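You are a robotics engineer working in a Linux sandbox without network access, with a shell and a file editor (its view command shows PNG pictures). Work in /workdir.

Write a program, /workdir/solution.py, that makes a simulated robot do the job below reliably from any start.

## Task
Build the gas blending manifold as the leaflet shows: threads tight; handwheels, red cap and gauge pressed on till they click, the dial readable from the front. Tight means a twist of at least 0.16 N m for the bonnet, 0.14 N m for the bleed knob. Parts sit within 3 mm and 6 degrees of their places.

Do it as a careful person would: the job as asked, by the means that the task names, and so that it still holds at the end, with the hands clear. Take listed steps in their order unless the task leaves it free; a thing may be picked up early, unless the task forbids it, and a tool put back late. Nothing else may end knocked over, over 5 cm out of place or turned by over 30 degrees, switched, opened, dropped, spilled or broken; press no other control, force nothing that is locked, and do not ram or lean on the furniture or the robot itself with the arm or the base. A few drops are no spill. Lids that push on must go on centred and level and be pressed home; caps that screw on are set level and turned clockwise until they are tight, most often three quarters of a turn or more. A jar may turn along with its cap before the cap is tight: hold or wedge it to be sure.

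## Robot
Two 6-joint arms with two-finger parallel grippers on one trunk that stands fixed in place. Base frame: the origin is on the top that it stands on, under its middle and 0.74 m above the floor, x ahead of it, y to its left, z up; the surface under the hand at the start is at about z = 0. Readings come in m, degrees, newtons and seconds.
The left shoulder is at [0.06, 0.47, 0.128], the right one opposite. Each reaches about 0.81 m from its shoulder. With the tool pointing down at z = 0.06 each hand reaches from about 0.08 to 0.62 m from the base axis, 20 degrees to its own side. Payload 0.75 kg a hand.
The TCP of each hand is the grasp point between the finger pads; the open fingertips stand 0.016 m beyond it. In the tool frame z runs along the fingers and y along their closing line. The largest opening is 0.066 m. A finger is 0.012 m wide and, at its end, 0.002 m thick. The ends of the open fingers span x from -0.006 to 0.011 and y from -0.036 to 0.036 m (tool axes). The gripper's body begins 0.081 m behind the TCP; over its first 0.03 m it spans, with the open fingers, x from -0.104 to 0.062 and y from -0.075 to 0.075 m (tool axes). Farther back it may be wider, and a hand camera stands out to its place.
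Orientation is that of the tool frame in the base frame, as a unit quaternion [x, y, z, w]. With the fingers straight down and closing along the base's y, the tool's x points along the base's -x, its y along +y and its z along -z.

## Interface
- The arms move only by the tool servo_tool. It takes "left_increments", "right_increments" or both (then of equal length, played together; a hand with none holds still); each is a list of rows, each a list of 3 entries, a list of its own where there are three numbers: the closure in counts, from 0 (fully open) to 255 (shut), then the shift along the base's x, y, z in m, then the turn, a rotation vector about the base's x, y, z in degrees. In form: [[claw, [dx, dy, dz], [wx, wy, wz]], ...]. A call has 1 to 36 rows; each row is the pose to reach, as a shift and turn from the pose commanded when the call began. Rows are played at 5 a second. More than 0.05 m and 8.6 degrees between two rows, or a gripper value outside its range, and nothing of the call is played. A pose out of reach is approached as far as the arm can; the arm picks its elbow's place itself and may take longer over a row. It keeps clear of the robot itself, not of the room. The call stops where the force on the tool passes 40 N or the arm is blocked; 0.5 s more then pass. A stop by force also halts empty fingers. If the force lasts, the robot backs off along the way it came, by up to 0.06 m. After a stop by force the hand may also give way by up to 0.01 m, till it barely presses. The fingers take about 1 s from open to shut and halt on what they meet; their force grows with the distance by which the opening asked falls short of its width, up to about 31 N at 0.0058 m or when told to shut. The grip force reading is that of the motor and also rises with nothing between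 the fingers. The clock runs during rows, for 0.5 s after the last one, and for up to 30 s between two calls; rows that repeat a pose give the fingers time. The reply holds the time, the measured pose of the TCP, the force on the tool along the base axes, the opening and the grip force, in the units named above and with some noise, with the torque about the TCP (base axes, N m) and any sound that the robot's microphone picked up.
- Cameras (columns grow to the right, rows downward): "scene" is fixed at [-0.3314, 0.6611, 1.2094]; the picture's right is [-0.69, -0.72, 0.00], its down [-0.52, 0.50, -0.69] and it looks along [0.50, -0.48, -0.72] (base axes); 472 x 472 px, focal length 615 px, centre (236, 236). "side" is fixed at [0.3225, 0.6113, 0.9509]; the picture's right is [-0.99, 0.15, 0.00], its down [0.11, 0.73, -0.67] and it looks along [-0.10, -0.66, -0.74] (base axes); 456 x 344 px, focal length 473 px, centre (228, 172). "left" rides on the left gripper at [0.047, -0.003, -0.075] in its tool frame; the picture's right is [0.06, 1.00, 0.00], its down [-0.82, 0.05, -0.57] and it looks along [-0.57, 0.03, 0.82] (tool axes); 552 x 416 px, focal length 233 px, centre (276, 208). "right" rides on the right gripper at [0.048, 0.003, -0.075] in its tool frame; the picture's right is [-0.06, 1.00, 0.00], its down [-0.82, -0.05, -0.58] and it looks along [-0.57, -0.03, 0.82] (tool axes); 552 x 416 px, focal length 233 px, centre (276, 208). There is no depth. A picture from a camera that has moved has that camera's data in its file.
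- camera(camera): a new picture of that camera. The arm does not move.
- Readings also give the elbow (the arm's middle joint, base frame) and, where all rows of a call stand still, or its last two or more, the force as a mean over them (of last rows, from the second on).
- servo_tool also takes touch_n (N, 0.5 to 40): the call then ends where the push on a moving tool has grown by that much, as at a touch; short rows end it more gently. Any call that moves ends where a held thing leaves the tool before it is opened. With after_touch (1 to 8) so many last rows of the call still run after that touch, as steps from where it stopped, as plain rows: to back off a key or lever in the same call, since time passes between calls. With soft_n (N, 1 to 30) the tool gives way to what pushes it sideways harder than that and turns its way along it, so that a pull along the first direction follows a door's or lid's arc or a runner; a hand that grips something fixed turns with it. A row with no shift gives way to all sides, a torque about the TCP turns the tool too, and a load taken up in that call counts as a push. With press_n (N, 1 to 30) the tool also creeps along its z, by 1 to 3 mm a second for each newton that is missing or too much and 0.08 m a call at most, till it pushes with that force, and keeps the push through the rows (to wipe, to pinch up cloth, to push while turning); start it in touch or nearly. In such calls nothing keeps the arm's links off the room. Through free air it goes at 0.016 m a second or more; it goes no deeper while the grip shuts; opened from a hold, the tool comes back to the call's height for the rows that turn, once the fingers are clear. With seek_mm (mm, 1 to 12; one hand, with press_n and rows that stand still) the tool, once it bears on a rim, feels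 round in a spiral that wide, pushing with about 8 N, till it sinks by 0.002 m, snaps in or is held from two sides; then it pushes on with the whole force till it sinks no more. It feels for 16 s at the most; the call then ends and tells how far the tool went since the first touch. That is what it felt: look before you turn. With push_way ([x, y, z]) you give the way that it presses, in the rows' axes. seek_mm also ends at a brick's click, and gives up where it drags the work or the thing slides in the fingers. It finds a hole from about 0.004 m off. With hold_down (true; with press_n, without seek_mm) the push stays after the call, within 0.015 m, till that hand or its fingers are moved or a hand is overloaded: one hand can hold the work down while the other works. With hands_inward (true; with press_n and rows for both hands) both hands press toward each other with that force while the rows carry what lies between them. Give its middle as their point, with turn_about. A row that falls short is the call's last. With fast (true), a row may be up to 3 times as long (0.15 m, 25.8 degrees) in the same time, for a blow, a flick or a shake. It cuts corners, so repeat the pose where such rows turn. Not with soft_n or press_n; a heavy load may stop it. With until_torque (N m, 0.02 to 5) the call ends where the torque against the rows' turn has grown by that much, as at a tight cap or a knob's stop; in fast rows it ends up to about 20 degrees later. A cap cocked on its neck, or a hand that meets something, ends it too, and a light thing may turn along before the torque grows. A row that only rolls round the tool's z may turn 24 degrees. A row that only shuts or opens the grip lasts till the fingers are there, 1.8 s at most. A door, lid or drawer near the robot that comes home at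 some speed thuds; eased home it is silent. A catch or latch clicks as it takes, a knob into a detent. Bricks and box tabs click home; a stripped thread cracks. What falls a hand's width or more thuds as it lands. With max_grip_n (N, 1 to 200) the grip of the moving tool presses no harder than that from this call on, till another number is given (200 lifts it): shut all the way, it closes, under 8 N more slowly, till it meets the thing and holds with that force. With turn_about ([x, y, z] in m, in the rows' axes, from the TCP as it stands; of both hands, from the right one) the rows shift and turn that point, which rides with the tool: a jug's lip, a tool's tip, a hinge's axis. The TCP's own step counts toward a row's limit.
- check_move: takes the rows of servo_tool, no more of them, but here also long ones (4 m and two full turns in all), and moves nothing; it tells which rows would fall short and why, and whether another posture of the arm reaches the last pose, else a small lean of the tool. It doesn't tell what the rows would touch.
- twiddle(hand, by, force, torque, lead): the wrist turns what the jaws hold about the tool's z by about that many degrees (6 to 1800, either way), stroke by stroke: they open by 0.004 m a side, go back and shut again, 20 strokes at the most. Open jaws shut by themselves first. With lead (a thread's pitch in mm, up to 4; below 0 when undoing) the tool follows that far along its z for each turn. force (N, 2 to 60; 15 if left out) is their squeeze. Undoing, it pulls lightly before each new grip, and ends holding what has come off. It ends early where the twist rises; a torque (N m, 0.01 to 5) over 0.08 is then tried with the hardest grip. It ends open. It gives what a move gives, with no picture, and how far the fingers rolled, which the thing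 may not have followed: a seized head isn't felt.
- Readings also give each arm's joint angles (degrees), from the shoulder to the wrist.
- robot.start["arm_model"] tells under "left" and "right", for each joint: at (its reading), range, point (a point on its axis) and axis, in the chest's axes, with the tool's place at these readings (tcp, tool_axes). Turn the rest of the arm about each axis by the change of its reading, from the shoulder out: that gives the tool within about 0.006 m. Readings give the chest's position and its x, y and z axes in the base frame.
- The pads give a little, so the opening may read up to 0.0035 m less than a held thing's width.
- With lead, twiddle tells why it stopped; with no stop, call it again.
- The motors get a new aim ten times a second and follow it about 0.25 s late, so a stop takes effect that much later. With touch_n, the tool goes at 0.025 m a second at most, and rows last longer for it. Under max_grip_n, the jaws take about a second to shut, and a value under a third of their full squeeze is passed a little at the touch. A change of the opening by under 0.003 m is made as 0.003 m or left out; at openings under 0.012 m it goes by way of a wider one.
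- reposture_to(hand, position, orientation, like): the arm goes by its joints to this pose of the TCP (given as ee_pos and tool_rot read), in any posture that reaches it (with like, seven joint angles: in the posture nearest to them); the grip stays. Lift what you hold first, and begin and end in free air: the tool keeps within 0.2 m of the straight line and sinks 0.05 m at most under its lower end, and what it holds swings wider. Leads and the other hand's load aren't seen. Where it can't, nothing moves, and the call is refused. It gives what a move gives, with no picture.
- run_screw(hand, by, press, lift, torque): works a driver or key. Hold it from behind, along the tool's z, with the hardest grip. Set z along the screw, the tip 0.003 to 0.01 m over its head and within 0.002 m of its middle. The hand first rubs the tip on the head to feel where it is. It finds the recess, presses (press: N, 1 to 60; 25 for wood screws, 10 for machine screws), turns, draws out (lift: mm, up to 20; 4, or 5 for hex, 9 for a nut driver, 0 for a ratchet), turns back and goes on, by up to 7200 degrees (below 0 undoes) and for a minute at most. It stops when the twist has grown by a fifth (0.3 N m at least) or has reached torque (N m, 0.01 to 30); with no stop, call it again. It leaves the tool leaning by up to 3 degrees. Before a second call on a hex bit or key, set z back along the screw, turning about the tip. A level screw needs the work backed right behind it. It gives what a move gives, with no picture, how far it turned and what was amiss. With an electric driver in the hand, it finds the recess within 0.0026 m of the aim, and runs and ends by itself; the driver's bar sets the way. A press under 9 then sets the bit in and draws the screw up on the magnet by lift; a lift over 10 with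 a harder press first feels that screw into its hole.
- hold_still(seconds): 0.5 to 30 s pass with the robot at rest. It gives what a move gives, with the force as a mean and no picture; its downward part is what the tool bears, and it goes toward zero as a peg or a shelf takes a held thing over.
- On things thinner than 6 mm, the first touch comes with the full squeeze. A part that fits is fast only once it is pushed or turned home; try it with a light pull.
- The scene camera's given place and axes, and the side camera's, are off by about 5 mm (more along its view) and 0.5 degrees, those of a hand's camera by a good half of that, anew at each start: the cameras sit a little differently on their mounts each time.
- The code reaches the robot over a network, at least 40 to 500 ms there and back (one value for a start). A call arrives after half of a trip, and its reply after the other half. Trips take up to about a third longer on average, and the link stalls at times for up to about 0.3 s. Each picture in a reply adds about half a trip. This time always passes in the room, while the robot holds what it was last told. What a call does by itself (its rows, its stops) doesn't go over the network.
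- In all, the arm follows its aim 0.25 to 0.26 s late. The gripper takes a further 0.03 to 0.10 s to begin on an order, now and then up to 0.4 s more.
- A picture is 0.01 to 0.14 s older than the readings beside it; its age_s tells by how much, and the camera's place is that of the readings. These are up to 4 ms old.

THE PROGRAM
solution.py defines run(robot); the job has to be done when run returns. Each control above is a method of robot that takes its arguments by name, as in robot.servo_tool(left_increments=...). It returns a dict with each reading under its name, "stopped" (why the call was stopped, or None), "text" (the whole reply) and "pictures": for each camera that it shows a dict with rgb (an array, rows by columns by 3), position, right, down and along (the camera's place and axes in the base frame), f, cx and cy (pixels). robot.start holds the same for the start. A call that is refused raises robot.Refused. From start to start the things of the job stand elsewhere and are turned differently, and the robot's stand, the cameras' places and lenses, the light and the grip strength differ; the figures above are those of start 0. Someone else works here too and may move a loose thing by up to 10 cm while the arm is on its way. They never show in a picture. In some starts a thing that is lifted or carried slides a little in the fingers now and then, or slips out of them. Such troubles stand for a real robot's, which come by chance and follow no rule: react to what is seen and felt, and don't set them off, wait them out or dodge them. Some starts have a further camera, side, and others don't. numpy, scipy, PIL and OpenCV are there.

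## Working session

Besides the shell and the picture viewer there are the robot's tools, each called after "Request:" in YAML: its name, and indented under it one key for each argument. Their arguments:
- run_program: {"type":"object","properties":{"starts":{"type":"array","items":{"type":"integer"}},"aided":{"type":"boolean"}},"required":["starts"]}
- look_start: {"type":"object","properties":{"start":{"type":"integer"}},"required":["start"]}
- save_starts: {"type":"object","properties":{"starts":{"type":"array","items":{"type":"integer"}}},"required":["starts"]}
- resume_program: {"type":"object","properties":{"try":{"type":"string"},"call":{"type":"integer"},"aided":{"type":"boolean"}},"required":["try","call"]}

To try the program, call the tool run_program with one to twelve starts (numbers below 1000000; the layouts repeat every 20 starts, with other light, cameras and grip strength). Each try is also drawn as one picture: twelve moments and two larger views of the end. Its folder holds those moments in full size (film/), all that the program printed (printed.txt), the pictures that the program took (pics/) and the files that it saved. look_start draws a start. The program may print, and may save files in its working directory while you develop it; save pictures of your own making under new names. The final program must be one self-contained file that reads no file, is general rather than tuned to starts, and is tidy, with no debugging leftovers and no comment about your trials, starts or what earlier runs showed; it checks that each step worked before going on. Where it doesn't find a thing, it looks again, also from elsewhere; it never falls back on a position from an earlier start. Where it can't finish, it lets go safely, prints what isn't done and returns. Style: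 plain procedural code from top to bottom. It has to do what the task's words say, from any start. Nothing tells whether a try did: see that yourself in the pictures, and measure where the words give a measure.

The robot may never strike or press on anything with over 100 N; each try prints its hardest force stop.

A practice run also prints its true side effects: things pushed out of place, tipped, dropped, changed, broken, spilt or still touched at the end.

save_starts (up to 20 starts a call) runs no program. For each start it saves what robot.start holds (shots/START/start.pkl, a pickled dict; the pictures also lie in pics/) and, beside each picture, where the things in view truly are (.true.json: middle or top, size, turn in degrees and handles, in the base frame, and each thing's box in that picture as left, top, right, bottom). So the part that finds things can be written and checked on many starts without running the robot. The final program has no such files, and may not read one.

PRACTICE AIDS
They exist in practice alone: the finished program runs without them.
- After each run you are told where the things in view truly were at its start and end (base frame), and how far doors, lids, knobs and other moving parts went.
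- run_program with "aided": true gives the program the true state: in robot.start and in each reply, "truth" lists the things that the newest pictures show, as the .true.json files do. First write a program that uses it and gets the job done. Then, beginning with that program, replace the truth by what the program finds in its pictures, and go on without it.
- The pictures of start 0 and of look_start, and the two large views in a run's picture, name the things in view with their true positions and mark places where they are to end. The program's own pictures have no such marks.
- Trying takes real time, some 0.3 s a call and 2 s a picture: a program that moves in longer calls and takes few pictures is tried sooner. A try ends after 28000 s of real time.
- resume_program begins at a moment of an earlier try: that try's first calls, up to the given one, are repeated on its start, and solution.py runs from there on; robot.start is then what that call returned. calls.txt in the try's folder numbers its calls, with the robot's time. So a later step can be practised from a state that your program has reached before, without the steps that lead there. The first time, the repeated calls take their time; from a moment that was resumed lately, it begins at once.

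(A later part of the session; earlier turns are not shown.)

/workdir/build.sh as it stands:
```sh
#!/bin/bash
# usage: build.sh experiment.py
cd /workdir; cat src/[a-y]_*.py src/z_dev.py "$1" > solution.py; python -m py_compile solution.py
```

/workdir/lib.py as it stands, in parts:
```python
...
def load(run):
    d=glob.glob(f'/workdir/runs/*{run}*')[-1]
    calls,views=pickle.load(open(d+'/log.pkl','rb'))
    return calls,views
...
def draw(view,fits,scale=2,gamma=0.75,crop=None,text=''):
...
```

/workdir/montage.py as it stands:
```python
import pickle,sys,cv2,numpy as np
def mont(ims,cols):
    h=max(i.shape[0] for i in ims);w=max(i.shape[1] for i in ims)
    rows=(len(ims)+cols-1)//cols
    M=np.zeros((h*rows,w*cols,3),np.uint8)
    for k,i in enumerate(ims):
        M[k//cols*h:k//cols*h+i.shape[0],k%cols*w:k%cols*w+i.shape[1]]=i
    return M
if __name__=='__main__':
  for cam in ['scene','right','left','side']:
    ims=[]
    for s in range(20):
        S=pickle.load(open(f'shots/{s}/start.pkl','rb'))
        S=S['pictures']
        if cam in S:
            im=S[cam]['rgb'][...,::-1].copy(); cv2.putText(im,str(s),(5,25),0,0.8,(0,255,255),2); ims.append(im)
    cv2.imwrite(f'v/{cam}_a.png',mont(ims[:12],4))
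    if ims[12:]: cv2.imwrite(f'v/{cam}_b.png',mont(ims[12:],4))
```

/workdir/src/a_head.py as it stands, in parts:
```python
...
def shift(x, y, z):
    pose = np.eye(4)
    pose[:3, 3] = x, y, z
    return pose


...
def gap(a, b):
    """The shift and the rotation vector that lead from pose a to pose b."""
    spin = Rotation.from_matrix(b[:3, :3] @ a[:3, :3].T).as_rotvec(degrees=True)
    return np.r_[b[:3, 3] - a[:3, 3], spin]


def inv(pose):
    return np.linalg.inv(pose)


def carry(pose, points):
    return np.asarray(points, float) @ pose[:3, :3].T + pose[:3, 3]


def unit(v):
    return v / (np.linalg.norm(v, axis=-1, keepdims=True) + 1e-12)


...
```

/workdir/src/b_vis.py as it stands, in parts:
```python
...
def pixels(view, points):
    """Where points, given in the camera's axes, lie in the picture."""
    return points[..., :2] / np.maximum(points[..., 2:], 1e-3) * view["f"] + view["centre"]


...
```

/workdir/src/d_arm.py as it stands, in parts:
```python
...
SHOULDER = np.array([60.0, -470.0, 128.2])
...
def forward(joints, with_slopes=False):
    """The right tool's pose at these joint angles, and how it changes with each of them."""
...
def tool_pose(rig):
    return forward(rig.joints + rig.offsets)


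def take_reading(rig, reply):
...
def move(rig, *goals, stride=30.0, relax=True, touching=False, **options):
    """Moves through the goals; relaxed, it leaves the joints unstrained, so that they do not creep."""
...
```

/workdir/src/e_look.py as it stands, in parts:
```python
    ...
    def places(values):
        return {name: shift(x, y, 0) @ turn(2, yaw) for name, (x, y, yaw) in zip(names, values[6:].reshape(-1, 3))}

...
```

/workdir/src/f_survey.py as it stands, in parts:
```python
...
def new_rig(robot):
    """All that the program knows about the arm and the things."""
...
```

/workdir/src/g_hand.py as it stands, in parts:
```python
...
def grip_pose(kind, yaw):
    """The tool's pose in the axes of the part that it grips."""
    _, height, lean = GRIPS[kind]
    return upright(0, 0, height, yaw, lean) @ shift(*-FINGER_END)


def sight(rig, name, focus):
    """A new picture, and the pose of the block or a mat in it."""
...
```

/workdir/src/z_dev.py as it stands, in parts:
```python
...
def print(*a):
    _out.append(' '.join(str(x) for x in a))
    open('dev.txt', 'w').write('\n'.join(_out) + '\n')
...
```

Request:
run_program:
  starts: [1,2]

```text
start 1: the program ran to its end; ended at 293 s after 174 calls; force stops 0; side effects: none; picture: runs/010_start1/film.png
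truly, at the start (base frame, m): manifold block middle [0.302, -0.249, 0.033], turned -86.0 degrees; valve seat middle [0.248, 0.1, 0.017], turned -90.0 degrees; valve stem middle [0.306, 0.1, 0.024], turned -90.0 degrees; stem packing middle [0.366, 0.1, 0.02], turned -90.0 degrees; valve seat middle [0.248, 0.045, 0.017], turned -90.0 degrees; valve stem middle [0.306, 0.045, 0.024], turned -90.0 degrees; stem packing middle [0.366, 0.045, 0.02], turned -90.0 degrees; valve seat middle [0.248, -0.01, 0.017], turned -90.0 degrees; valve stem middle [0.306, -0.01, 0.024], turned -90.0 degrees; stem packing middle [0.366, -0.01, 0.02], turned -90.0 degrees; bonnet middle [0.248, -0.473, 0.025], turned -90.0 degrees; black handwheel middle [0.312, -0.535, 0.018], turned -90.0 degrees; bonnet middle [0.248, -0.535, 0.025], turned -90.0 degrees; green handwheel middle [0.312, -0.597, 0.018], turned -90.0 degrees; bonnet middle [0.248, -0.597, 0.025], turned -90.0 degrees; orange handwheel middle [0.312, -0.473, 0.018], turned -90.0 degrees
truly, at the end (base frame, m): manifold block middle [0.302, -0.249, 0.033], turned -86.0 degrees; valve seat middle [0.248, 0.099, 0.017], turned -90.0 degrees; valve stem middle [0.306, 0.099, 0.024], turned -90.0 degrees; stem packing middle [0.366, 0.1, 0.02], turned -90.0 degrees; valve seat middle [0.304, -0.264, 0.058], turned -128.0 degrees; valve stem middle [0.304, -0.264, 0.08], turned -121.0 degrees; stem packing middle [0.305, -0.264, 0.073], turned -116.0 degrees; valve seat middle [0.299, -0.201, 0.058], turned -124.0 degrees; valve stem middle [0.3, -0.201, 0.08], turned -120.0 degrees; stem packing middle [0.3, -0.2, 0.073], turned -116.0 degrees; bonnet middle [0.248, -0.473, 0.025], turned -90.0 degrees; black handwheel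 middle [0.312, -0.535, 0.018], turned -90.0 degrees; bonnet middle [0.248, -0.535, 0.025], turned -90.0 degrees; green handwheel middle [0.312, -0.597, 0.018], turned -90.0 degrees; bonnet middle [0.248, -0.597, 0.025], turned -90.0 degrees; orange handwheel middle [0.312, -0.473, 0.018], turned -90.0 degrees
checkpoint packing call 174 real time 465

start 2: the program ran to its end; ended at 259 s after 187 calls; force stops 0; side effects: none; picture: runs/010_start2/film.png
truly, at the start (base frame, m): manifold block middle [0.294, -0.24, 0.033], turned -94.0 degrees; valve seat middle [0.248, 0.1, 0.017], turned -90.0 degrees; valve stem middle [0.306, 0.1, 0.024], turned -90.0 degrees; stem packing middle [0.366, 0.1, 0.02], turned -90.0 degrees; valve seat middle [0.248, 0.045, 0.017], turned -90.0 degrees; valve stem middle [0.306, 0.045, 0.024], turned -90.0 degrees; stem packing middle [0.366, 0.045, 0.02], turned -90.0 degrees; valve seat middle [0.248, -0.01, 0.017], turned -90.0 degrees; valve stem middle [0.306, -0.01, 0.024], turned -90.0 degrees; stem packing middle [0.366, -0.01, 0.02], turned -90.0 degrees; bonnet middle [0.248, -0.473, 0.025], turned -90.0 degrees; black handwheel middle [0.312, -0.535, 0.018], turned -90.0 degrees; bonnet middle [0.248, -0.535, 0.025], turned -90.0 degrees; green handwheel middle [0.312, -0.597, 0.018], turned -90.0 degrees; bonnet middle [0.248, -0.597, 0.025], turned -90.0 degrees; orange handwheel middle [0.312, -0.473, 0.018], turned -90.0 degrees
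truly, at the end (base frame, m): manifold block middle [0.294, -0.24, 0.033], turned -94.0 degrees; valve seat middle [0.247, 0.099, 0.017], turned -90.0 degrees; valve stem middle [0.305, 0.099, 0.024], turned -90.0 degrees; stem packing middle [0.365, 0.099, 0.02], turned -90.0 degrees; valve seat middle [0.294, -0.255, 0.058], turned -134.0 degrees; valve stem middle [0.294, -0.255, 0.08], turned -128.0 degrees; stem packing middle [0.295, -0.254, 0.073], turned -126.0 degrees; valve seat middle [0.298, -0.192, 0.058], turned -132.0 degrees; valve stem middle [0.298, -0.192, 0.08], turned -127.0 degrees; stem packing middle [0.298, -0.192, 0.073], turned -121.0 degrees; bonnet middle [0.248, -0.473, 0.025], turned -90.0 degrees; black handwheel middle [0.312, -0.535, 0.018], turned -90.0 degrees; bonnet middle [0.248, -0.535, 0.025], turned -90.0 degrees; green handwheel middle [0.312, -0.597, 0.018], turned -90.0 degrees; bonnet middle [0.248, -0.597, 0.025], turned -90.0 degrees; orange handwheel middle [0.312, -0.473, 0.018], turned -90.0 degrees
checkpoint packing call 187 real time 431
```

```bash
cd /workdir && cut -c1-220 runs/010_start1/dev.txt
```

```text
dict_keys(['stopped', 'text', 't', 'left_ee_pos', 'left_tool_rot', 'left_contact_force', 'left_moment', 'left_grip_width', 'left_gripper_force', 'left_joint angles', 'left_elbow', 'right_ee_pos', 'right_tool_rot', 'right
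checkpoint survey call 12
pick seat share 0.71 off [-0.03 -0.08 -0.    0.04  0.08  0.  ] mat [ 0.48 -0.73  0.52  0.18 -0.31 -0.1 ]
   line_up 0 view 7 share 0.73 err [ 0.85  1.15 -9.7 ] tilt [ 0.08 -0.04]
   line_up 1 view 8 share 0.68 err [-0.66  0.14  0.45] tilt [0.06 0.1 ]
[18] t=38.3 before close pos [229.04  -6.17  37.3 ] F [-0.23, 1.01, 2.75] M [-0.16, -0.03, 0.02] w 30.0 0.0 
[19] t=40.5 closed pos [229.82  -5.98  37.37] F [-0.32, 0.26, 3.16] M [-0.18, 0.13, -0.09] w 10.9 33.1 
   gripped view 9 share 0.54 off [ 0.44 -0.58 -0.04 -0.15 -0.18 -0.  ]
   in hand vs nominal [-0.42  0.09  1.11  0.03  0.17  0.  ]
[21] t=44.6 lifted pos [230.76  -4.02 142.85] F [-1.1, -3.3, -2.3] M [0.15, -0.09, 0.05] w 10.9 33.3 
   refit 0.25 [ 0.34 -1.03  0.92 -1.25 -0.39 -0.  ]
   line_up 0 view 10 share 0.91 err [ -2.42  -1.86 -18.85] tilt [0.05 2.08]
   refit 0.26 [ 0.39  0.03  1.19  0.02 -0.4   0.  ]
   line_up 1 view 11 share 0.88 err [2.96 0.09 0.  ] tilt [-0.51 -0.89]
   refit 0.29 [ 0.36 -0.05  1.09 -0.09 -0.36 -0.  ]
   line_up 2 view 12 share 0.91 err [-1.15  0.05  0.5 ] tilt [-0.79 -0.88]
   refit 0.35 [-0.06 -1.2   0.06 -1.36  0.12  0.  ]
   line_up 3 view 13 share 0.9 err [0.31 2.4  1.57] tilt [ 0.92 -0.59]
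   refit 0.33 [ 0.35 -0.04  1.11 -0.05 -0.35 -0.  ]
   line_up 4 view 14 share 0.9 err [ 0.14 -1.13 -2.25] tilt [-0.59 -0.97]
[32] t=62.8 entered [ 1.8   1.61 58.34] pos [ 283.28 -193.06   86.26] F [-2.56, -3.19, 12.2] M [-0.29, 0.25, -0.1] w 10.9 33.1 
[33] t=65.1 down [ 3.84  2.43 51.78] pos [ 285.08 -192.26   79.67] F [-4.97, -4.99, 16.43] M [-0.28, 0.25, -0.08] w 10.9 33.2 
   down view 15 0.46 [ 3.5   2.16 52.8   1.06 -0.01 -0.22]
[35] t=67.1 opened pos [ 281.28 -187.31   78.  ] F [-3.49, -0.39, 9.78] M [-0.12, -0.02, -0.01] w 28.7 0.0 
   released view 16 0.33 [-0.04  0.03 48.61 -0.13  0.06 -0.  ] block [-0.86 -1.47  0.14 -0.26  0.04 -0.12]
pick seat share 0.72 off [0.02 0.02 0.   0.01 0.02 0.  ] mat [ 0.3  -0.88  0.29  0.22 -0.3   0.03]
   line_up 0 view 18 share 0.68 err [-0.53  1.27 -8.58] tilt [-0.09 -0.26]
   line_up 1 view 19 share 0.66 err [ 0.73 -1.27  0.97] tilt [0.08 0.14]
   line_up 2 view 20 share 0.65 err [1.24 0.42 0.87] tilt [0.49 0.09]
   line_up 3 view 21 share 0.66 err [-0.73  0.01 -1.25] tilt [0.29 0.29]
[48] t=86.6 before close pos [227.84  48.75  39.14] F [0.23, 2.06, 3.29] M [-0.17, -0.01, 0.02] w 29.0 0.1 
[49] t=88.8 closed pos [228.39  49.12  38.63] F [-0.74, -0.12, 3.58] M [-0.04, -0.02, 0.01] w 10.9 33.0 
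   gripped view 22 share 0.56 off [ 0.24 -0.24 -0.01 -0.11 -0.28 -0.  ]
   in hand vs nominal [-0.44  0.09 -0.23  0.03 -0.21  0.11]
[51] t=93.0 lifted pos [229.21  50.48 144.21] F [1.3, 4.7, 0.1] M [-0.17, 0.13, -0.02] w 10.9 32.9 
   refit 0.27 [ 0.05 -1.09  0.05 -1.26 -0.07 -0.  ]
   line_up 0 view 23 share 0.89 err [  1.5    0.22 -19.88] tilt [0.33 1.28]
   refit 0.37 [ 0.38 -0.07  1.01 -0.1  -0.41  0.  ]
   line_up 1 view 24 share 0.92 err [-1.38 -1.97 -0.61] tilt [-1.08 -0.18]
   refit 0.32 [ 0.34 -0.17  0.97 -0.22 -0.36  0.  ]
   line_up 2 view 25 share 0.92 err [-0.28 -0.02 -0.09] tilt [-0.71 -0.25]
[58] t=105.4 entered [ 0.88 -0.47 54.92] pos [ 288.45 -258.2    84.42] F [1.46, 0.8, 4.21] M [-0.06, 0.14, -0.06] w 10.9 33.0 
[59] t=107.5 down [ 1.78  0.52 49.63] pos [ 289.2  -257.33   79.11] F [-4.89, -3.78, 16.26] M [-0.24, 0.26, -0.09] w 10.9 33.1 
   down view 26 0.12 [ 0.71  0.47 49.36  1.03  0.1  -0.45]
[61] t=109.5 opened pos [ 288.46 -256.75   76.38] F [-0.81, 0.75, 5.48] M [-0.15, 0.05, -0.01] w 29.7 0.0 
   released view 27 0.39 [ 0.01  0.02 49.18 -0.29 -0.09 -0.  ] block [-0.81 -1.83  0.1  -0.26 -0.13 -0.17]
checkpoint seat call 64
pick stem share 0.73 off [-0.33 -0.69 -0.01 -0.03 -0.03 -0.  ] mat [ 0.6  -1.16  0.29  0.19 -0.29 -0.03]
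   line_up 0 view 29 share 0.7 err [ 0.38  2.5  -7.83] tilt [ 0.46 -0.26]
   line_up 1 view 30 share 0.69 err [-1.18 -1.54  0.56] tilt [-0.36  0.28]
   line_up 2 view 31 share 0.7 err [-0.01 -0.1   0.52] tilt [-0.19  0.29]
[72] t=126.0 before close pos [285.93  -4.85  39.35] F [-0.03, 1.58, 3.33] M [-0.2, -0.03, 0.03] w 26.7 0.0 
[73] t=128.3 closed pos [286.97  -4.55  39.13] F [0.19, 0.94, 4.28] M [-0.17, 0.21, -0.04] w 7.6 33.3 
   gripped view 32 share 0.6 off [-0.02 -0.19 -0.   -0.26 -0.1  -0.  ]
   in hand vs nominal [-0.14 -0.05  0.85  0.19  0.61 -0.19]
[75] t=132.3 lifted pos [287.85  -3.85 144.66] F [-2.9, -4.3, -3.4] M [0.11, -0.14, 0.0] w 7.6 32.9 
   refit 0.81 [-0.24  0.05 -0.12 -0.01  0.32 -0.  ]
   line_up 0 view 33 share 0.78 err [  0.12   0.74 -16.94] tilt [-0.12  0.34]
   refit 0.84 [-0.3   0.08  0.07  0.16  0.45 -0.  ]
   line_up 1 view 34 share 0.79 err [-0.89 -0.38 -1.28] tilt [0.13 0.11]
   refit 0.86 [-0.31  0.09  0.02  0.13  0.45 -0.  ]
   line_up 2 view 35 share 0.78 err [-0.02 -0.91 -1.27] tilt [0.21 0.06]
   refit 0.77 [-0.3   0.08 -0.02  0.14  0.45 -0.  ]
   line_up 3 view 36 share 0.8 err [1.74 0.54 1.54] tilt [0.16 0.13]
   refit 0.85 [-0.3   0.09  0.06  0.17  0.44  0.  ]
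   line_up 4 view 37 share 0.78 err [-1.12 -0.66 -0.34] tilt [ 0.1  -0.02]
[86] t=150.0 entered [ 2.21  0.4  64.73] pos [ 283.11 -193.68   95.5 ] F [0.74, 0.75, 3.87] M [-0.12, 0.12, -0.09] w 7.6 33.3 
[87] t=151.7 down [ 2.36  1.08 63.18] pos [ 283.22 -193.17   93.94] F [-3.18, -1.24, 9.52] M [-0.3, 0.18, -0.06] w 7.6 32.7 
   down view 38 0.69 [ 1.33  0.96 62.73 -0.03  0.37 -0.16]
[89] t=153.7 opened pos [ 283.32 -193.83   91.97] F [-0.51, -0.67, 3.25] M [0.15, 0.02, 0.02] w 26.7 0.1 
   released view 39 0.76 [ 0.18 -0.02 63.18 -0.15 -0.62  0.  ] block [-0.93 -1.48  0.07 -0.32  0.51  0.01]
pick stem share 0.7 off [-0.15 -0.36 -0.    0.02  0.02  0.  ] mat [ 0.7  -1.45  0.21  0.2  -0.33  0.01]
   line_up 0 view 41 share 0.67 err [-0.35 -0.05 -6.43] tilt [-0.08 -0.04]
   line_up 1 view 42 share 0.69 err [ 0.78 -0.29 -0.16] tilt [0.37 0.06]
   line_up 2 view 43 share 0.69 err [-0.05  0.49 -0.11] tilt [0.38 0.1 ]
[100] t=170.1 before close pos [284.69  49.28  40.26] F [0.54, 2.66, 2.85] M [-0.21, 0.01, 0.01] w 26.7 0.1 
[101] t=172.3 closed pos [285.1   50.21  40.14] F [0.23, 1.0, 3.04] M [-0.03, 0.12, -0.05] w 7.6 32.9 
   gripped view 44 share 0.61 off [-0.17 -0.41  0.   -0.46  0.27 -0.  ]
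   in hand vs nominal [-0.13 -0.15  0.11  0.07  0.31 -0.26]
[103] t=176.4 lifted pos [286.62  53.89 144.62] F [1.2, 2.8, -2.2] M [-0.09, -0.08, 0.0] w 7.6 33.1 
   refit 0.86 [-0.18  0.11  0.24  0.24  0.32 -0.  ]
   line_up 0 view 45 share 0.82 err [  0.35   0.57 -22.36] tilt [-0.61  0.85]
   refit 0.86 [-0.21  0.16  0.2   0.21  0.35 -0.  ]
   line_up 1 view 46 share 0.88 err [ 0.34 -0.12  0.4 ] tilt [ 0.22 -0.55]
[108] t=186.3 entered [ 1.02  0.47 64.28] pos [ 288.27 -256.81   96.29] F [1.09, 0.05, 3.64] M [-0.13, 0.16, -0.08] w 7.6 33.6 
[109] t=188.0 down [ 2.07  1.46 62.91] pos [ 289.18 -255.86   94.9 ] F [-2.37, -1.16, 9.31] M [-0.35, 0.14, 0.02] w 7.6 32.9 
   down view 47 0.75 [ 0.64  0.94 62.99 -0.14  0.99 -0.4 ]
[111] t=190.0 opened pos [ 288.88 -256.04   92.77] F [0.23, -0.24, 4.5] M [-0.08, 0.11, -0.04] w 26.7 0.1 
   released view 48 0.72 [ 0.01  0.16 63.23 -0.36 -0.45 -0.  ] block [-0.71 -1.55 -0.16 -0.25  0.12 -0.07]
checkpoint stem call 114
pick packing share 0.75 off [-0.26 -0.28 -0.    0.04 -0.02 -0.  ] mat [ 0.59 -1.62 -0.15  0.18 -0.19  0.08]
   line_up 0 view 50 share 0.6 err [ 2.16  1.86 -6.56] tilt [ 0.51 -0.29]
   line_up 1 view 51 share 0.58 err [ 0.39 -1.86  0.29] tilt [-0.27  0.27]
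   line_up 2 view 52 share 0.58 err [-0.93  0.63 -0.15] tilt [-0.06 -0.07]
   line_up 3 view 53 share 0.56 err [0.86 0.4  1.02] tilt [-0.07  0.24]
[124] t=209.5 before close pos [344.78  -3.97  33.37] F [1.2, 1.94, 2.97] M [-0.13, 0.13, 0.0] w 32.7 0.1 
[125] t=211.7 closed pos [345.35  -3.78  32.22] F [-1.88, -2.45, 2.89] M [0.15, -0.15, 0.04] w 13.9 32.6 
   gripped view 54 share 0.39 off [-0.2  -0.01 -0.    0.29 -0.08  0.  ]
   in hand vs nominal [ 1.3  -0.27  1.69  0.02 -0.29 -0.09]
[127] t=215.7 lifted pos [348.27  -1.01 137.62] F [0.3, 1.9, -2.6] M [0.13, -0.1, 0.01] w 13.9 33.2 
   refit 0.29 [ 0.1   0.02  0.59  0.15 -0.1  -0.  ]
   line_up 0 view 55 share 0.65 err [  1.15   0.68 -19.94] tilt [-0.76  1.29]
   refit 0.28 [ 0.05  0.36  0.21  0.13 -0.11 -0.  ]
   line_up 1 view 56 share 0.76 err [ 0.74 -0.9  -0.06] tilt [ 0.03 -0.51]
   refit 0.26 [ 0.04  0.27  0.14  0.12 -0.04  0.  ]
   line_up 2 view 57 share 0.79 err [-1.23 -0.61  0.11] tilt [ 0.23 -0.9 ]
   refit 0.39 [ 0.05  0.23  0.17  0.16  0.1  -0.  ]
   line_up 3 view 58 share 0.78 err [0.96 1.79 1.48] tilt [ 0.5  -0.66]
   refit 0.29 [ 0.    0.25  0.16  0.11 -0.18  0.  ]
   line_up 4 view 59 share 0.79 err [-1.08 -1.59 -0.54] tilt [ 0.24 -0.51]
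[138] t=233.4 entered [ 1.9   2.05 92.41] pos [ 281.76 -192.86  107.22] F [0.27, 1.04, 3.95] M [-0.12, 0.15, -0.08] w 13.9 33.0 
[139] t=236.7 down [ 2.71  1.46 70.77] pos [ 282.61 -193.53   85.56] F [-0.37, -0.37, 7.54] M [-0.14, 0.21, -0.08] w 13.9 33.0 
   down view 60 0.23 [ 1.63  1.04 70.06  0.32 -0.04 -0.4 ]
[141] t=238.8 opened pos [ 281.77 -193.4    83.93] F [0.12, 0.73, 4.02] M [-0.17, 0.01, -0.03] w 32.7 0.1 
   released view 61 0.33 [-0.02 -0.03 69.16 -0.02 -0.02 -0.  ] block [-0.7  -1.53  0.48 -0.33  0.11 -0.14]
pick packing share 0.73 off [-0.09 -0.25 -0.    0.02 -0.    0.  ] mat [ 0.36 -1.25  0.15  0.06 -0.26 -0.13]
   line_up 0 view 63 share 0.62 err [ 0.33  0.33 -5.97] tilt [ 0.07 -0.18]
   line_up 1 view 64 share 0.65 err [ 1.68 -0.36  0.64] tilt [0.09 0.1 ]
   line_up 2 view 65 share 0.61 err [0.2  2.02 2.95] tilt [0.31 0.03]
   line_up 3 view 66 share 0.65 err [ 0.07 -0.41 -2.22] tilt [0.21 0.16]
[154] t=258.1 before close pos [343.32  52.07  37.39] F [1.12, 2.57, 3.22] M [-0.19, 0.07, 0.01] w 32.7 0.1 
[155] t=260.1 closed pos [344.24  52.66  36.47] F [1.09, 2.84, 3.38] M [-0.25, 0.01, -0.02] w 13.9 33.0 
   gripped view 67 share 0.6 off [-0.24 -0.02 -0.02 -0.1   0.34 -0.  ]
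   in hand vs nominal [-0.78  0.08 -1.62  0.47  0.25 -0.3 ]
[157] t=264.1 lifted pos [345.55  56.53 139.57] F [2.0, 3.6, -0.6] M [-0.04, 0.07, -0.02] w 13.9 33.1 
   refit 0.36 [ 0.06  0.08  0.43 -0.05 -0.12 -0.  ]
   line_up 0 view 68 share 0.74 err [ -0.25  -0.28 -25.22] tilt [-0.64  1.23]
   refit 0.41 [ 0.06 -0.06  0.45  0.03 -0.2   0.  ]
   line_up 1 view 69 share 0.84 err [-0.51  0.75  0.88] tilt [-0.14 -0.13]
   refit 0.37 [ 0.06  0.11  0.4   0.01 -0.14  0.  ]
   line_up 2 view 70 share 0.83 err [ 0.59 -1.53 -0.69] tilt [-0.16 -0.17]
   refit 0.4 [ 0.04  0.02  0.45  0.04 -0.2   0.  ]
   line_up 3 view 71 share 0.84 err [-0.33  0.84 -0.27] tilt [-0.24 -0.  ]
   refit 0.43 [ 0.04 -0.01  0.43  0.03 -0.21 -0.  ]
   line_up 4 view 72 share 0.84 err [0.1  0.33 0.67] tilt [-0.15 -0.13]
[168] t=282.5 entered [ 0.74 -0.19 91.11] pos [ 288.45 -257.03  108.99] F [1.14, 0.34, 4.25] M [-0.1, 0.17, -0.05] w 13.9 33.2 
[169] t=285.6 down [ 2.36  0.63 71.53] pos [ 289.96 -256.29   89.38] F [-1.27, -0.94, 11.05] M [-0.14, 0.28, -0.09] w 13.9 32.8 
   down view 73 0.2 [ 1.54  0.25 71.47  0.78 -0.2  -0.36]
[171] t=287.8 opened pos [ 289.08 -257.42   86.44] F [0.73, 0.41, 5.21] M [-0.03, 0.09, -0.04] w 32.7 0.1 
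   released view 74 0.32 [ 0.   -0.03 68.96  0.09  0.05 -0.  ] block [-0.8  -1.53 -0.16 -0.25  0.03 -0.11]
checkpoint packing call 174
```

View /workdir/runs/010_start1/film.png

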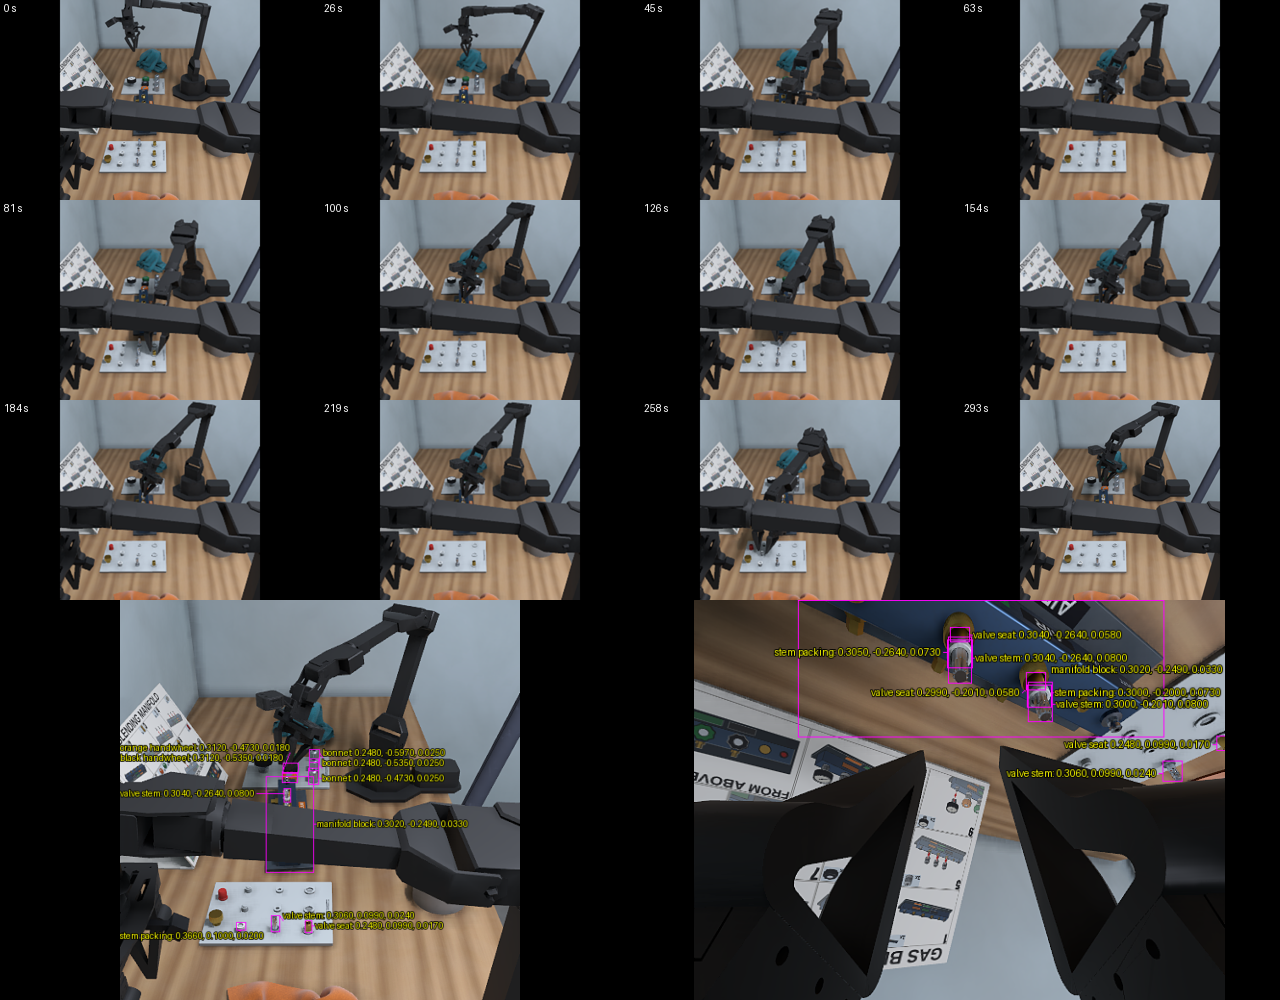

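```bash
cd /workdir && cat >> lib.py <<'E'
def show(run,idx,cols=4,scale=4,r=55,fits=True,at=(3.7,0,22),out='v/a.png',gamma=0.75):
    calls,views=load(run); ims=[]
    for i in idx:
        v=views[i]; c=pixels(v,carry(inv(v['lens']),at))
        ims.append(draw(v,v['fits'] if fits else [],scale,gamma,crop=(*c,r),text=f"{i} n{v['n']}"))
    cv2.imwrite(out,mont(ims,cols))
E
python - <<'E'
exec(open('/workdir/lib.py').read())
show('010_start1',[8,9,14,15,31,32,37,38,53,54,59,60])
E
```

```text
(no output)
```

View /workdir/v/a.png

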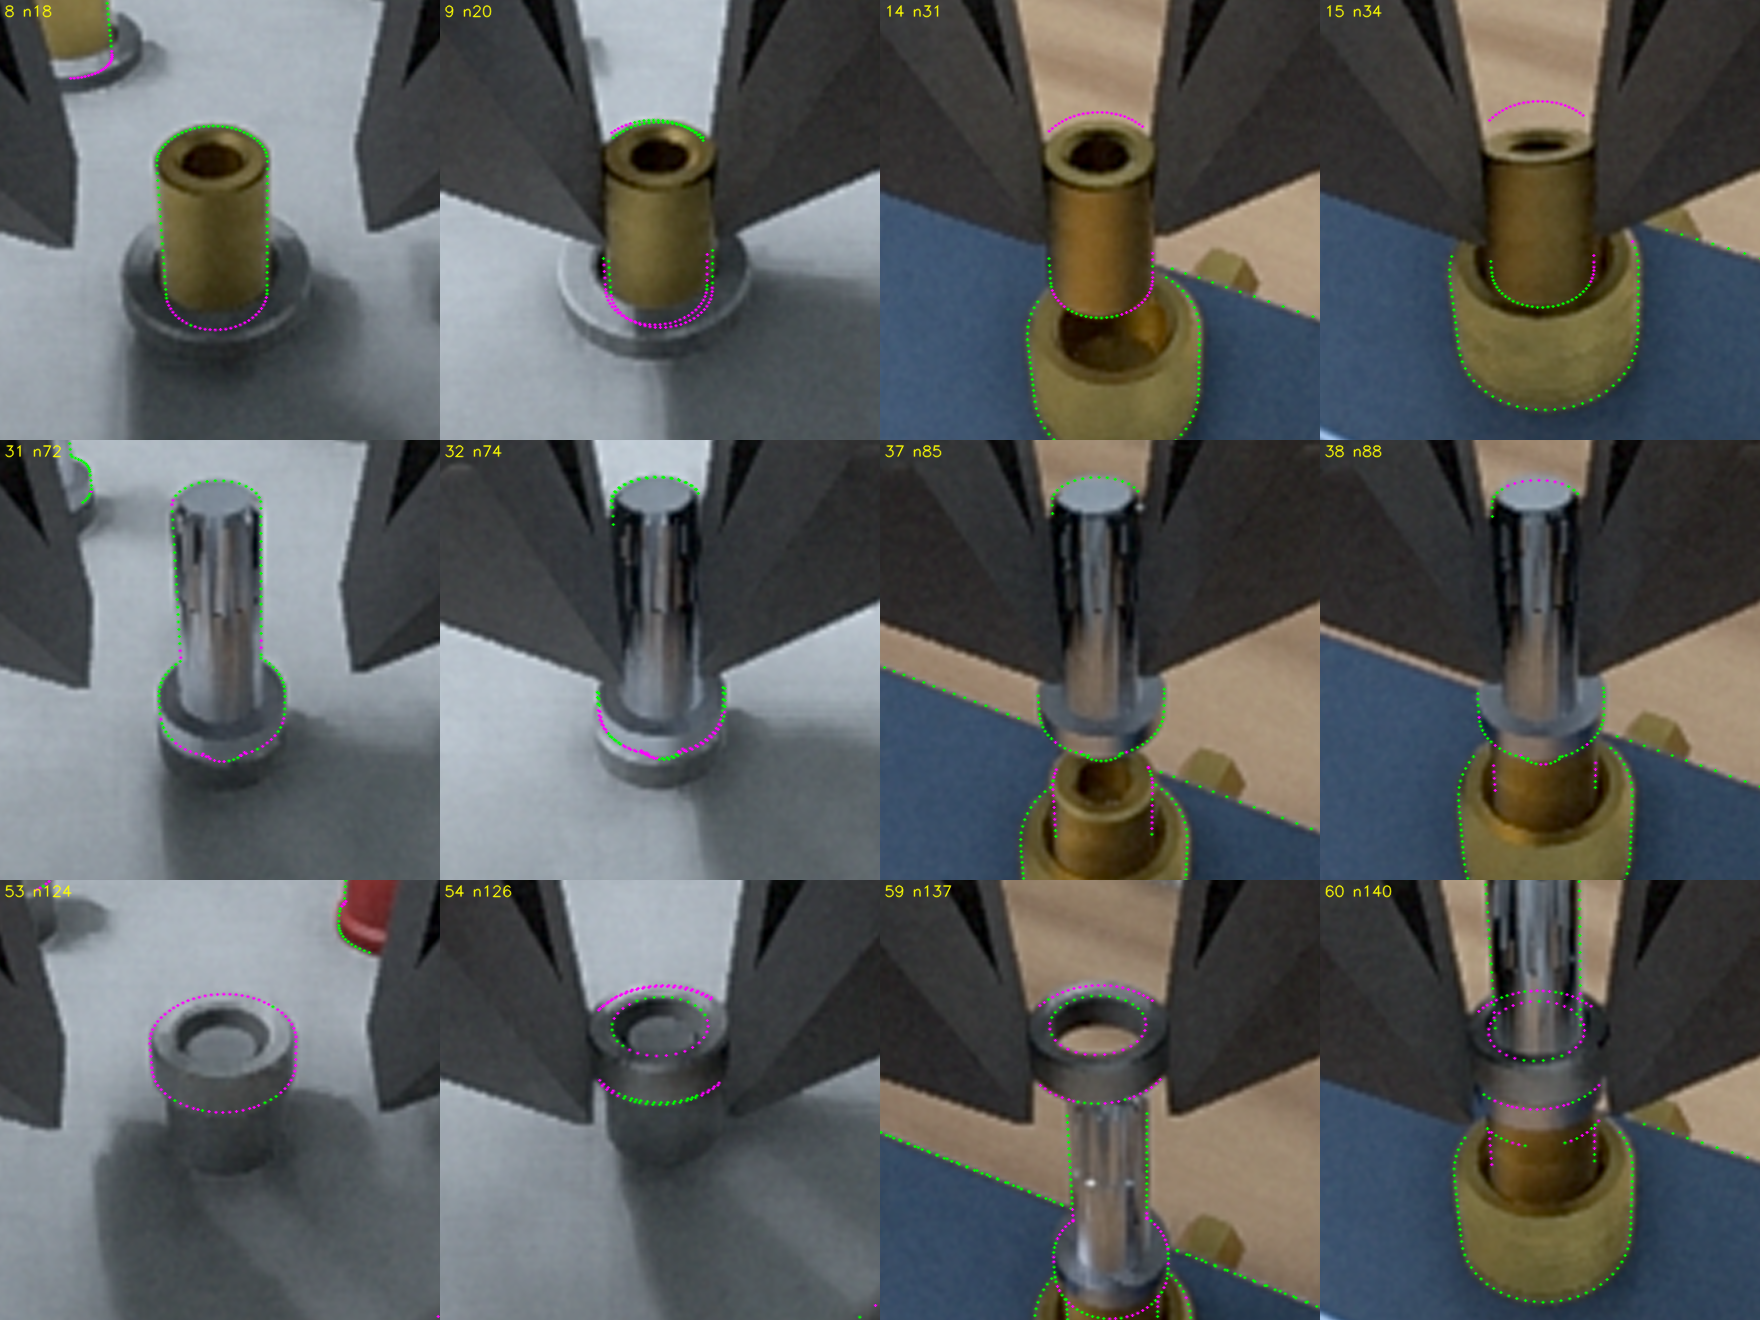

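```bash
cd /workdir && cat > x4.py <<'E'
def resume(robot, path):
    rig = new_rig(robot)
    d = pickle.load(open(path, 'rb')); vars(rig).update(d); take_reading(rig, robot.start)
    return rig
def main(robot):
    rig = resume(robot, '/workdir/runs/010_start1/cp_survey.pkl')
    B = rig.places['block']
    goal = B @ shift(0, -15, 85) @ grip_pose('seat', 40)
    move(rig, shift(0, 0, 100) @ goal, shift(0, 0, 10) @ goal)
    across = unit(np.cross([0, 0, 1], goal[:3, 3] - SHOULDER)); out = np.cross(across, [0, 0, 1]); up = np.array([0, 0, 1.])
    A = np.array([out, across, up])
    def go(steps):
        take_reading(rig, robot.servo_tool(right_increments=[[0, (np.array(s) @ A / 1000).tolist(), [0, 0, 0]] for s in steps]))
    go([(0, 0, -15)] * 2)
    for name, pre in [('A', [(0, 5, 18), (0, 5, 18), (0, 2.5, 9), (0, 0, 0), (0, 0, 0), (0, 0, 0)]), ('B', [(0, 6, 22), (0, 6, 22), (0, 0, 14), (0, 0, 10), (0, 0, 6), (0, 0, 3), (0, 0, 0), (0, 0, 0)])]:
        total = np.zeros(3)
        for d in [(0, 0, 0)] * 4 + [(0, 0.3, 0)] * 6 + [(0.3, 0, 0)] * 6 + [(0, 0, 0.3)] * 6:
            total += d
            go([np.add(p, d) for p in pre]); q = rig.joints
            v, W = sight(rig, 'block', (0, -15, 59))
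            vis = B @ inv(W) @ tool_pose(rig)
            print(name, total, 'read', A @ (forward(q + rig.offsets) - goal)[:3, 3] - total, 'vis', A @ (vis - goal)[:3, 3] - total, 'rot', gap(goal, vis)[3:], 'q', q)
        go([-total] * 2)
E
./build.sh x4.py
```

```text
(no output)
```

Request:
resume_program:
  try: "010_start1"
  call: 12

```text
start 1: the program ran to its end; ended at 159 s after 92 calls; force stops 0; side effects: none; picture: runs/011_start1/film.png
truly, at the start (base frame, m): manifold block middle [0.302, -0.249, 0.033], turned -86.0 degrees; valve seat middle [0.248, 0.1, 0.017], turned -90.0 degrees; valve stem middle [0.306, 0.1, 0.024], turned -90.0 degrees; stem packing middle [0.366, 0.1, 0.02], turned -90.0 degrees; valve seat middle [0.248, 0.045, 0.017], turned -90.0 degrees; valve stem middle [0.306, 0.045, 0.024], turned -90.0 degrees; stem packing middle [0.366, 0.045, 0.02], turned -90.0 degrees; valve seat middle [0.248, -0.01, 0.017], turned -90.0 degrees; valve stem middle [0.306, -0.01, 0.024], turned -90.0 degrees; stem packing middle [0.366, -0.01, 0.02], turned -90.0 degrees; bonnet middle [0.248, -0.473, 0.025], turned -90.0 degrees; black handwheel middle [0.312, -0.535, 0.018], turned -90.0 degrees; bonnet middle [0.248, -0.535, 0.025], turned -90.0 degrees; green handwheel middle [0.312, -0.597, 0.018], turned -90.0 degrees; bonnet middle [0.248, -0.597, 0.025], turned -90.0 degrees; orange handwheel middle [0.312, -0.473, 0.018], turned -90.0 degrees
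truly, at the end (base frame, m): manifold block middle [0.302, -0.249, 0.033], turned -86.0 degrees; valve seat middle [0.248, 0.1, 0.017], turned -90.0 degrees; valve stem middle [0.306, 0.1, 0.024], turned -90.0 degrees; stem packing middle [0.366, 0.1, 0.02], turned -90.0 degrees; valve seat middle [0.248, 0.045, 0.017], turned -90.0 degrees; valve stem middle [0.306, 0.045, 0.024], turned -90.0 degrees; stem packing middle [0.366, 0.045, 0.02], turned -90.0 degrees; valve seat middle [0.248, -0.01, 0.017], turned -90.0 degrees; valve stem middle [0.306, -0.01, 0.024], turned -90.0 degrees; stem packing middle [0.366, -0.01, 0.02], turned -90.0 degrees; bonnet middle [0.248, -0.473, 0.025], turned -90.0 degrees; black handwheel middle [0.312, -0.535, 0.018], turned -90.0 degrees; bonnet middle [0.248, -0.535, 0.025], turned -90.0 degrees; green handwheel middle [0.312, -0.597, 0.018], turned -90.0 degrees; bonnet middle [0.248, -0.597, 0.025], turned -90.0 degrees; orange handwheel middle [0.312, -0.473, 0.018], turned -90.0 degrees
B [1.8 1.8 1.8] read [ 1.19 -2.69 -1.91] vis [ 1.31 -1.6  -1.74] rot [ 0.56 -1.25  0.03] q [ 42.27 -18.33 135.72  -2.9   34.77  -6.89] real time 180
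```

```bash
cd /workdir && ls runs | tail -2; cat $(ls -d runs/* | tail -1)/dev.txt
```

```text
010_start2
011_start1
A [0. 0. 0.] read [ 1.38 -1.82 -0.81] vis [ 1.24 -0.86 -0.44] rot [ 0.62 -1.43  0.14] q [ 42.05 -18.65 136.19  -2.78  34.48  -7.23]
A [0. 0. 0.] read [-0.19 -1.46 -1.8 ] vis [-0.51 -0.27 -1.67] rot [ 0.58 -1.46  0.14] q [ 42.09 -18.81 136.5   -2.71  34.45  -7.34]
A [0. 0. 0.] read [ 0.21 -1.22 -2.51] vis [ 0.16 -0.14 -2.25] rot [ 0.53 -1.46  0.14] q [ 42.16 -18.65 136.52  -2.79  34.28  -7.21]
A [0. 0. 0.] read [-0.38 -1.69 -2.29] vis [-0.44 -0.64 -2.16] rot [ 0.54 -1.42  0.14] q [ 42.03 -18.8  136.6   -2.67  34.34  -7.42]
A [0.  0.3 0. ] read [ 1.57 -1.03 -1.61] vis [ 1.41  0.08 -1.26] rot [ 0.54 -1.49  0.15] q [ 42.29 -18.46 136.16  -2.88  34.45  -7.03]
A [0.  0.6 0. ] read [ 2.13 -1.95 -2.2 ] vis [ 2.02 -0.94 -1.91] rot [ 0.57 -1.45  0.14] q [ 42.13 -18.29 136.15  -2.76  34.29  -7.25]
A [0.  0.9 0. ] read [ 1.72 -2.42 -2.59] vis [ 1.5  -1.34 -2.32] rot [ 0.57 -1.53  0.12] q [ 42.09 -18.34 136.27  -2.73  34.21  -7.31]
A [0.  1.2 0. ] read [ 0.46 -2.08 -1.31] vis [ 0.36 -1.02 -1.08] rot [ 0.57 -1.46  0.16] q [ 42.24 -18.72 136.32  -2.83  34.55  -7.11]
A [0.  1.5 0. ] read [ 2.14 -2.2  -1.31] vis [ 2.1  -0.91 -1.04] rot [ 0.55 -1.46  0.16] q [ 42.29 -18.38 136.03  -2.88  34.5   -7.02]
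A [0.  1.8 0. ] read [ 1.52 -2.01 -2.03] vis [ 1.51 -0.79 -1.88] rot [ 0.54 -1.51  0.15] q [ 42.43 -18.43 136.22  -3.    34.36  -6.79]
A [0.3 1.8 0. ] read [ 1.61 -3.04 -1.2 ] vis [ 1.46 -1.78 -0.89] rot [ 0.58 -1.47  0.16] q [ 42.15 -18.44 136.06  -2.76  34.53  -7.25]
A [0.6 1.8 0. ] read [ 0.85 -1.97 -2.53] vis [ 0.86 -0.89 -2.35] rot [ 0.53 -1.45  0.13] q [ 42.45 -18.39 136.29  -3.02  34.25  -6.76]
A [0.9 1.8 0. ] read [ 1.7  -1.46 -2.24] vis [ 1.58 -0.26 -1.97] rot [ 0.55 -1.49  0.13] q [ 42.58 -18.18 136.05  -3.13  34.29  -6.55]
A [1.2 1.8 0. ] read [ 0.98 -0.87 -1.49] vis [ 0.91  0.33 -1.13] rot [ 0.55 -1.46  0.1 ] q [ 42.79 -18.4  136.1   -3.4   34.35  -6.05]
A [1.5 1.8 0. ] read [ 1.14 -2.53 -0.91] vis [ 0.95 -1.15 -0.67] rot [ 0.55 -1.47  0.14] q [ 42.28 -18.32 135.89  -2.86  34.58  -7.04]
A [1.8 1.8 0. ] read [ 2.12 -1.92 -1.52] vis [ 2.21 -0.79 -1.49] rot [ 0.49 -1.29  0.1 ] q [ 42.46 -18.   135.74  -3.02  34.41  -6.76]
A [1.8 1.8 0.3] read [ 1.62 -1.16 -2.55] vis [ 1.18  0.12 -2.51] rot [ 0.54 -1.45  0.11] q [ 42.66 -18.01 135.91  -3.2   34.27  -6.42]
A [1.8 1.8 0.6] read [ 0.15 -1.25 -2.35] vis [ 0.08 -0.11 -2.18] rot [ 0.56 -1.48  0.13] q [ 42.63 -18.37 136.1   -3.16  34.43  -6.49]
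A [1.8 1.8 0.9] read [ 0.16 -1.35 -2.04] vis [-0.1  -0.16 -1.78] rot [ 0.54 -1.47  0.13] q [ 42.6  -18.43 136.03  -3.12  34.57  -6.55]
A [1.8 1.8 1.2] read [ 0.57 -1.27 -0.75] vis [ 0.4  -0.15 -0.69] rot [ 0.56 -1.43  0.14] q [ 42.62 -18.51 135.76  -3.16  34.91  -6.41]
A [1.8 1.8 1.5] read [ 0.89 -2.29 -1.71] vis [ 0.85 -1.17 -1.38] rot [ 0.54 -1.4   0.14] q [ 42.34 -18.38 135.79  -2.9   34.74  -6.97]
A [1.8 1.8 1.8] read [ 0.5  -1.99 -2.52] vis [ 0.33 -0.88 -2.1 ] rot [ 0.55 -1.49  0.14] q [ 42.42 -18.41 135.92  -2.97  34.64  -6.83]
B [0. 0. 0.] read [ 1.04 -1.8  -2.49] vis [ 0.9  -0.69 -2.3 ] rot [ 0.55 -1.44  0.15] q [ 42.01 -18.49 136.38  -2.66  34.25  -7.44]
B [0. 0. 0.] read [ 1.46 -2.02 -1.72] vis [ 1.34 -0.85 -1.61] rot [ 0.61 -1.47  0.13] q [ 41.81 -18.45 136.17  -2.23  34.49  -7.95]
B [0. 0. 0.] read [ 0.7  -1.22 -1.5 ] vis [ 0.58 -0.03 -1.28] rot [ 0.57 -1.47  0.16] q [ 42.15 -18.66 136.31  -2.76  34.49  -7.24]
B [0. 0. 0.] read [ 0.95 -1.54 -1.39] vis [ 0.88 -0.42 -1.15] rot [ 0.59 -1.44  0.15] q [ 42.07 -18.62 136.25  -2.69  34.5   -7.38]
B [0.  0.3 0. ] read [ 0.96 -2.14 -2.28] vis [ 0.98 -0.85 -2.01] rot [ 0.6  -1.46  0.01] q [ 42.02 -18.47 136.28  -2.71  34.44  -7.14]
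B [0.  0.6 0. ] read [ 1.25 -1.7  -1.91] vis [ 1.02 -0.46 -1.79] rot [ 0.56 -1.46  0.16] q [ 42.22 -18.5  136.27  -2.87  34.37  -6.99]
B [0.  0.9 0. ] read [ 1.98 -1.47 -1.22] vis [ 1.7  -0.24 -0.94] rot [ 0.56 -1.47  0.18] q [ 42.35 -18.43 136.05  -2.97  34.52  -6.8 ]
B [0.  1.2 0. ] read [ 1.99 -1.93 -1.62] vis [ 1.73 -0.68 -1.34] rot [ 0.56 -1.5   0.15] q [ 42.32 -18.38 136.1   -2.95  34.42  -6.84]
B [0.  1.5 0. ] read [ 0.9  -1.94 -2.03] vis [ 0.83 -0.72 -1.78] rot [ 0.52 -1.45  0.15] q [ 42.39 -18.56 136.33  -3.01  34.37  -6.72]
B [0.  1.8 0. ] read [ 1.18 -1.48 -1.75] vis [ 1.08 -0.37 -1.55] rot [ 0.53 -1.47  0.16] q [ 42.59 -18.53 136.24  -3.17  34.44  -6.41]
B [0.3 1.8 0. ] read [ 0.99 -2.7  -2.02] vis [ 0.87 -1.62 -1.91] rot [ 0.58 -1.42  0.04] q [ 42.28 -18.47 136.25  -2.94  34.38  -6.83]
B [0.6 1.8 0. ] read [ 0.97 -1.84 -2.35] vis [ 0.87 -0.76 -1.97] rot [ 0.53 -1.47  0.17] q [ 42.51 -18.39 136.25  -3.12  34.28  -6.53]
B [0.9 1.8 0. ] read [ 0.43 -2.33 -1.33] vis [ 0.26 -0.93 -1.12] rot [ 0.55 -1.51  0.18] q [ 42.36 -18.54 136.17  -2.98  34.51  -6.78]
B [1.2 1.8 0. ] read [ 1.22 -1.9  -1.34] vis [ 1.07 -0.79 -1.12] rot [ 0.54 -1.48  0.15] q [ 42.48 -18.32 135.98  -3.08  34.49  -6.59]
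B [1.5 1.8 0. ] read [-0.09 -2.4  -1.43] vis [-0.21 -1.26 -1.18] rot [ 0.56 -1.52  0.18] q [ 42.34 -18.52 136.17  -2.97  34.49  -6.8 ]
B [1.8 1.8 0. ] read [ 1.92 -2.16 -1.93] vis [ 1.8  -1.   -1.67] rot [ 0.51 -1.46  0.15] q [ 42.42 -18.   135.83  -3.04  34.31  -6.66]
B [1.8 1.8 0.3] read [ 1.04 -2.64 -2.02] vis [ 1.09 -1.49 -1.55] rot [ 0.54 -1.38  0.01] q [ 42.3  -18.19 135.94  -2.95  34.41  -6.8 ]
B [1.8 1.8 0.6] read [ 1.78 -2.14 -1.93] vis [ 1.78 -0.97 -1.75] rot [ 0.51 -1.35  0.14] q [ 42.42 -18.09 135.78  -3.03  34.45  -6.68]
B [1.8 1.8 0.9] read [ 0.66 -1.59 -2.07] vis [ 0.6  -0.47 -1.64] rot [ 0.55 -1.44  0.15] q [ 42.6  -18.38 136.02  -3.24  34.4   -6.36]
B [1.8 1.8 1.2] read [ 0.58 -1.52 -2.17] vis [ 0.51 -0.41 -1.65] rot [ 0.57 -1.46  0.18] q [ 42.61 -18.41 136.01  -3.25  34.45  -6.34]
B [1.8 1.8 1.5] read [ 1.52 -2.36 -1.92] vis [ 1.7  -1.32 -1.83] rot [ 0.51 -1.23  0.13] q [ 42.35 -18.24 135.72  -2.96  34.66  -6.81]
B [1.8 1.8 1.8] read [ 1.19 -2.69 -1.91] vis [ 1.31 -1.6  -1.74] rot [ 0.56 -1.25  0.03] q [ 42.27 -18.33 135.72  -2.9   34.77  -6.89]
```

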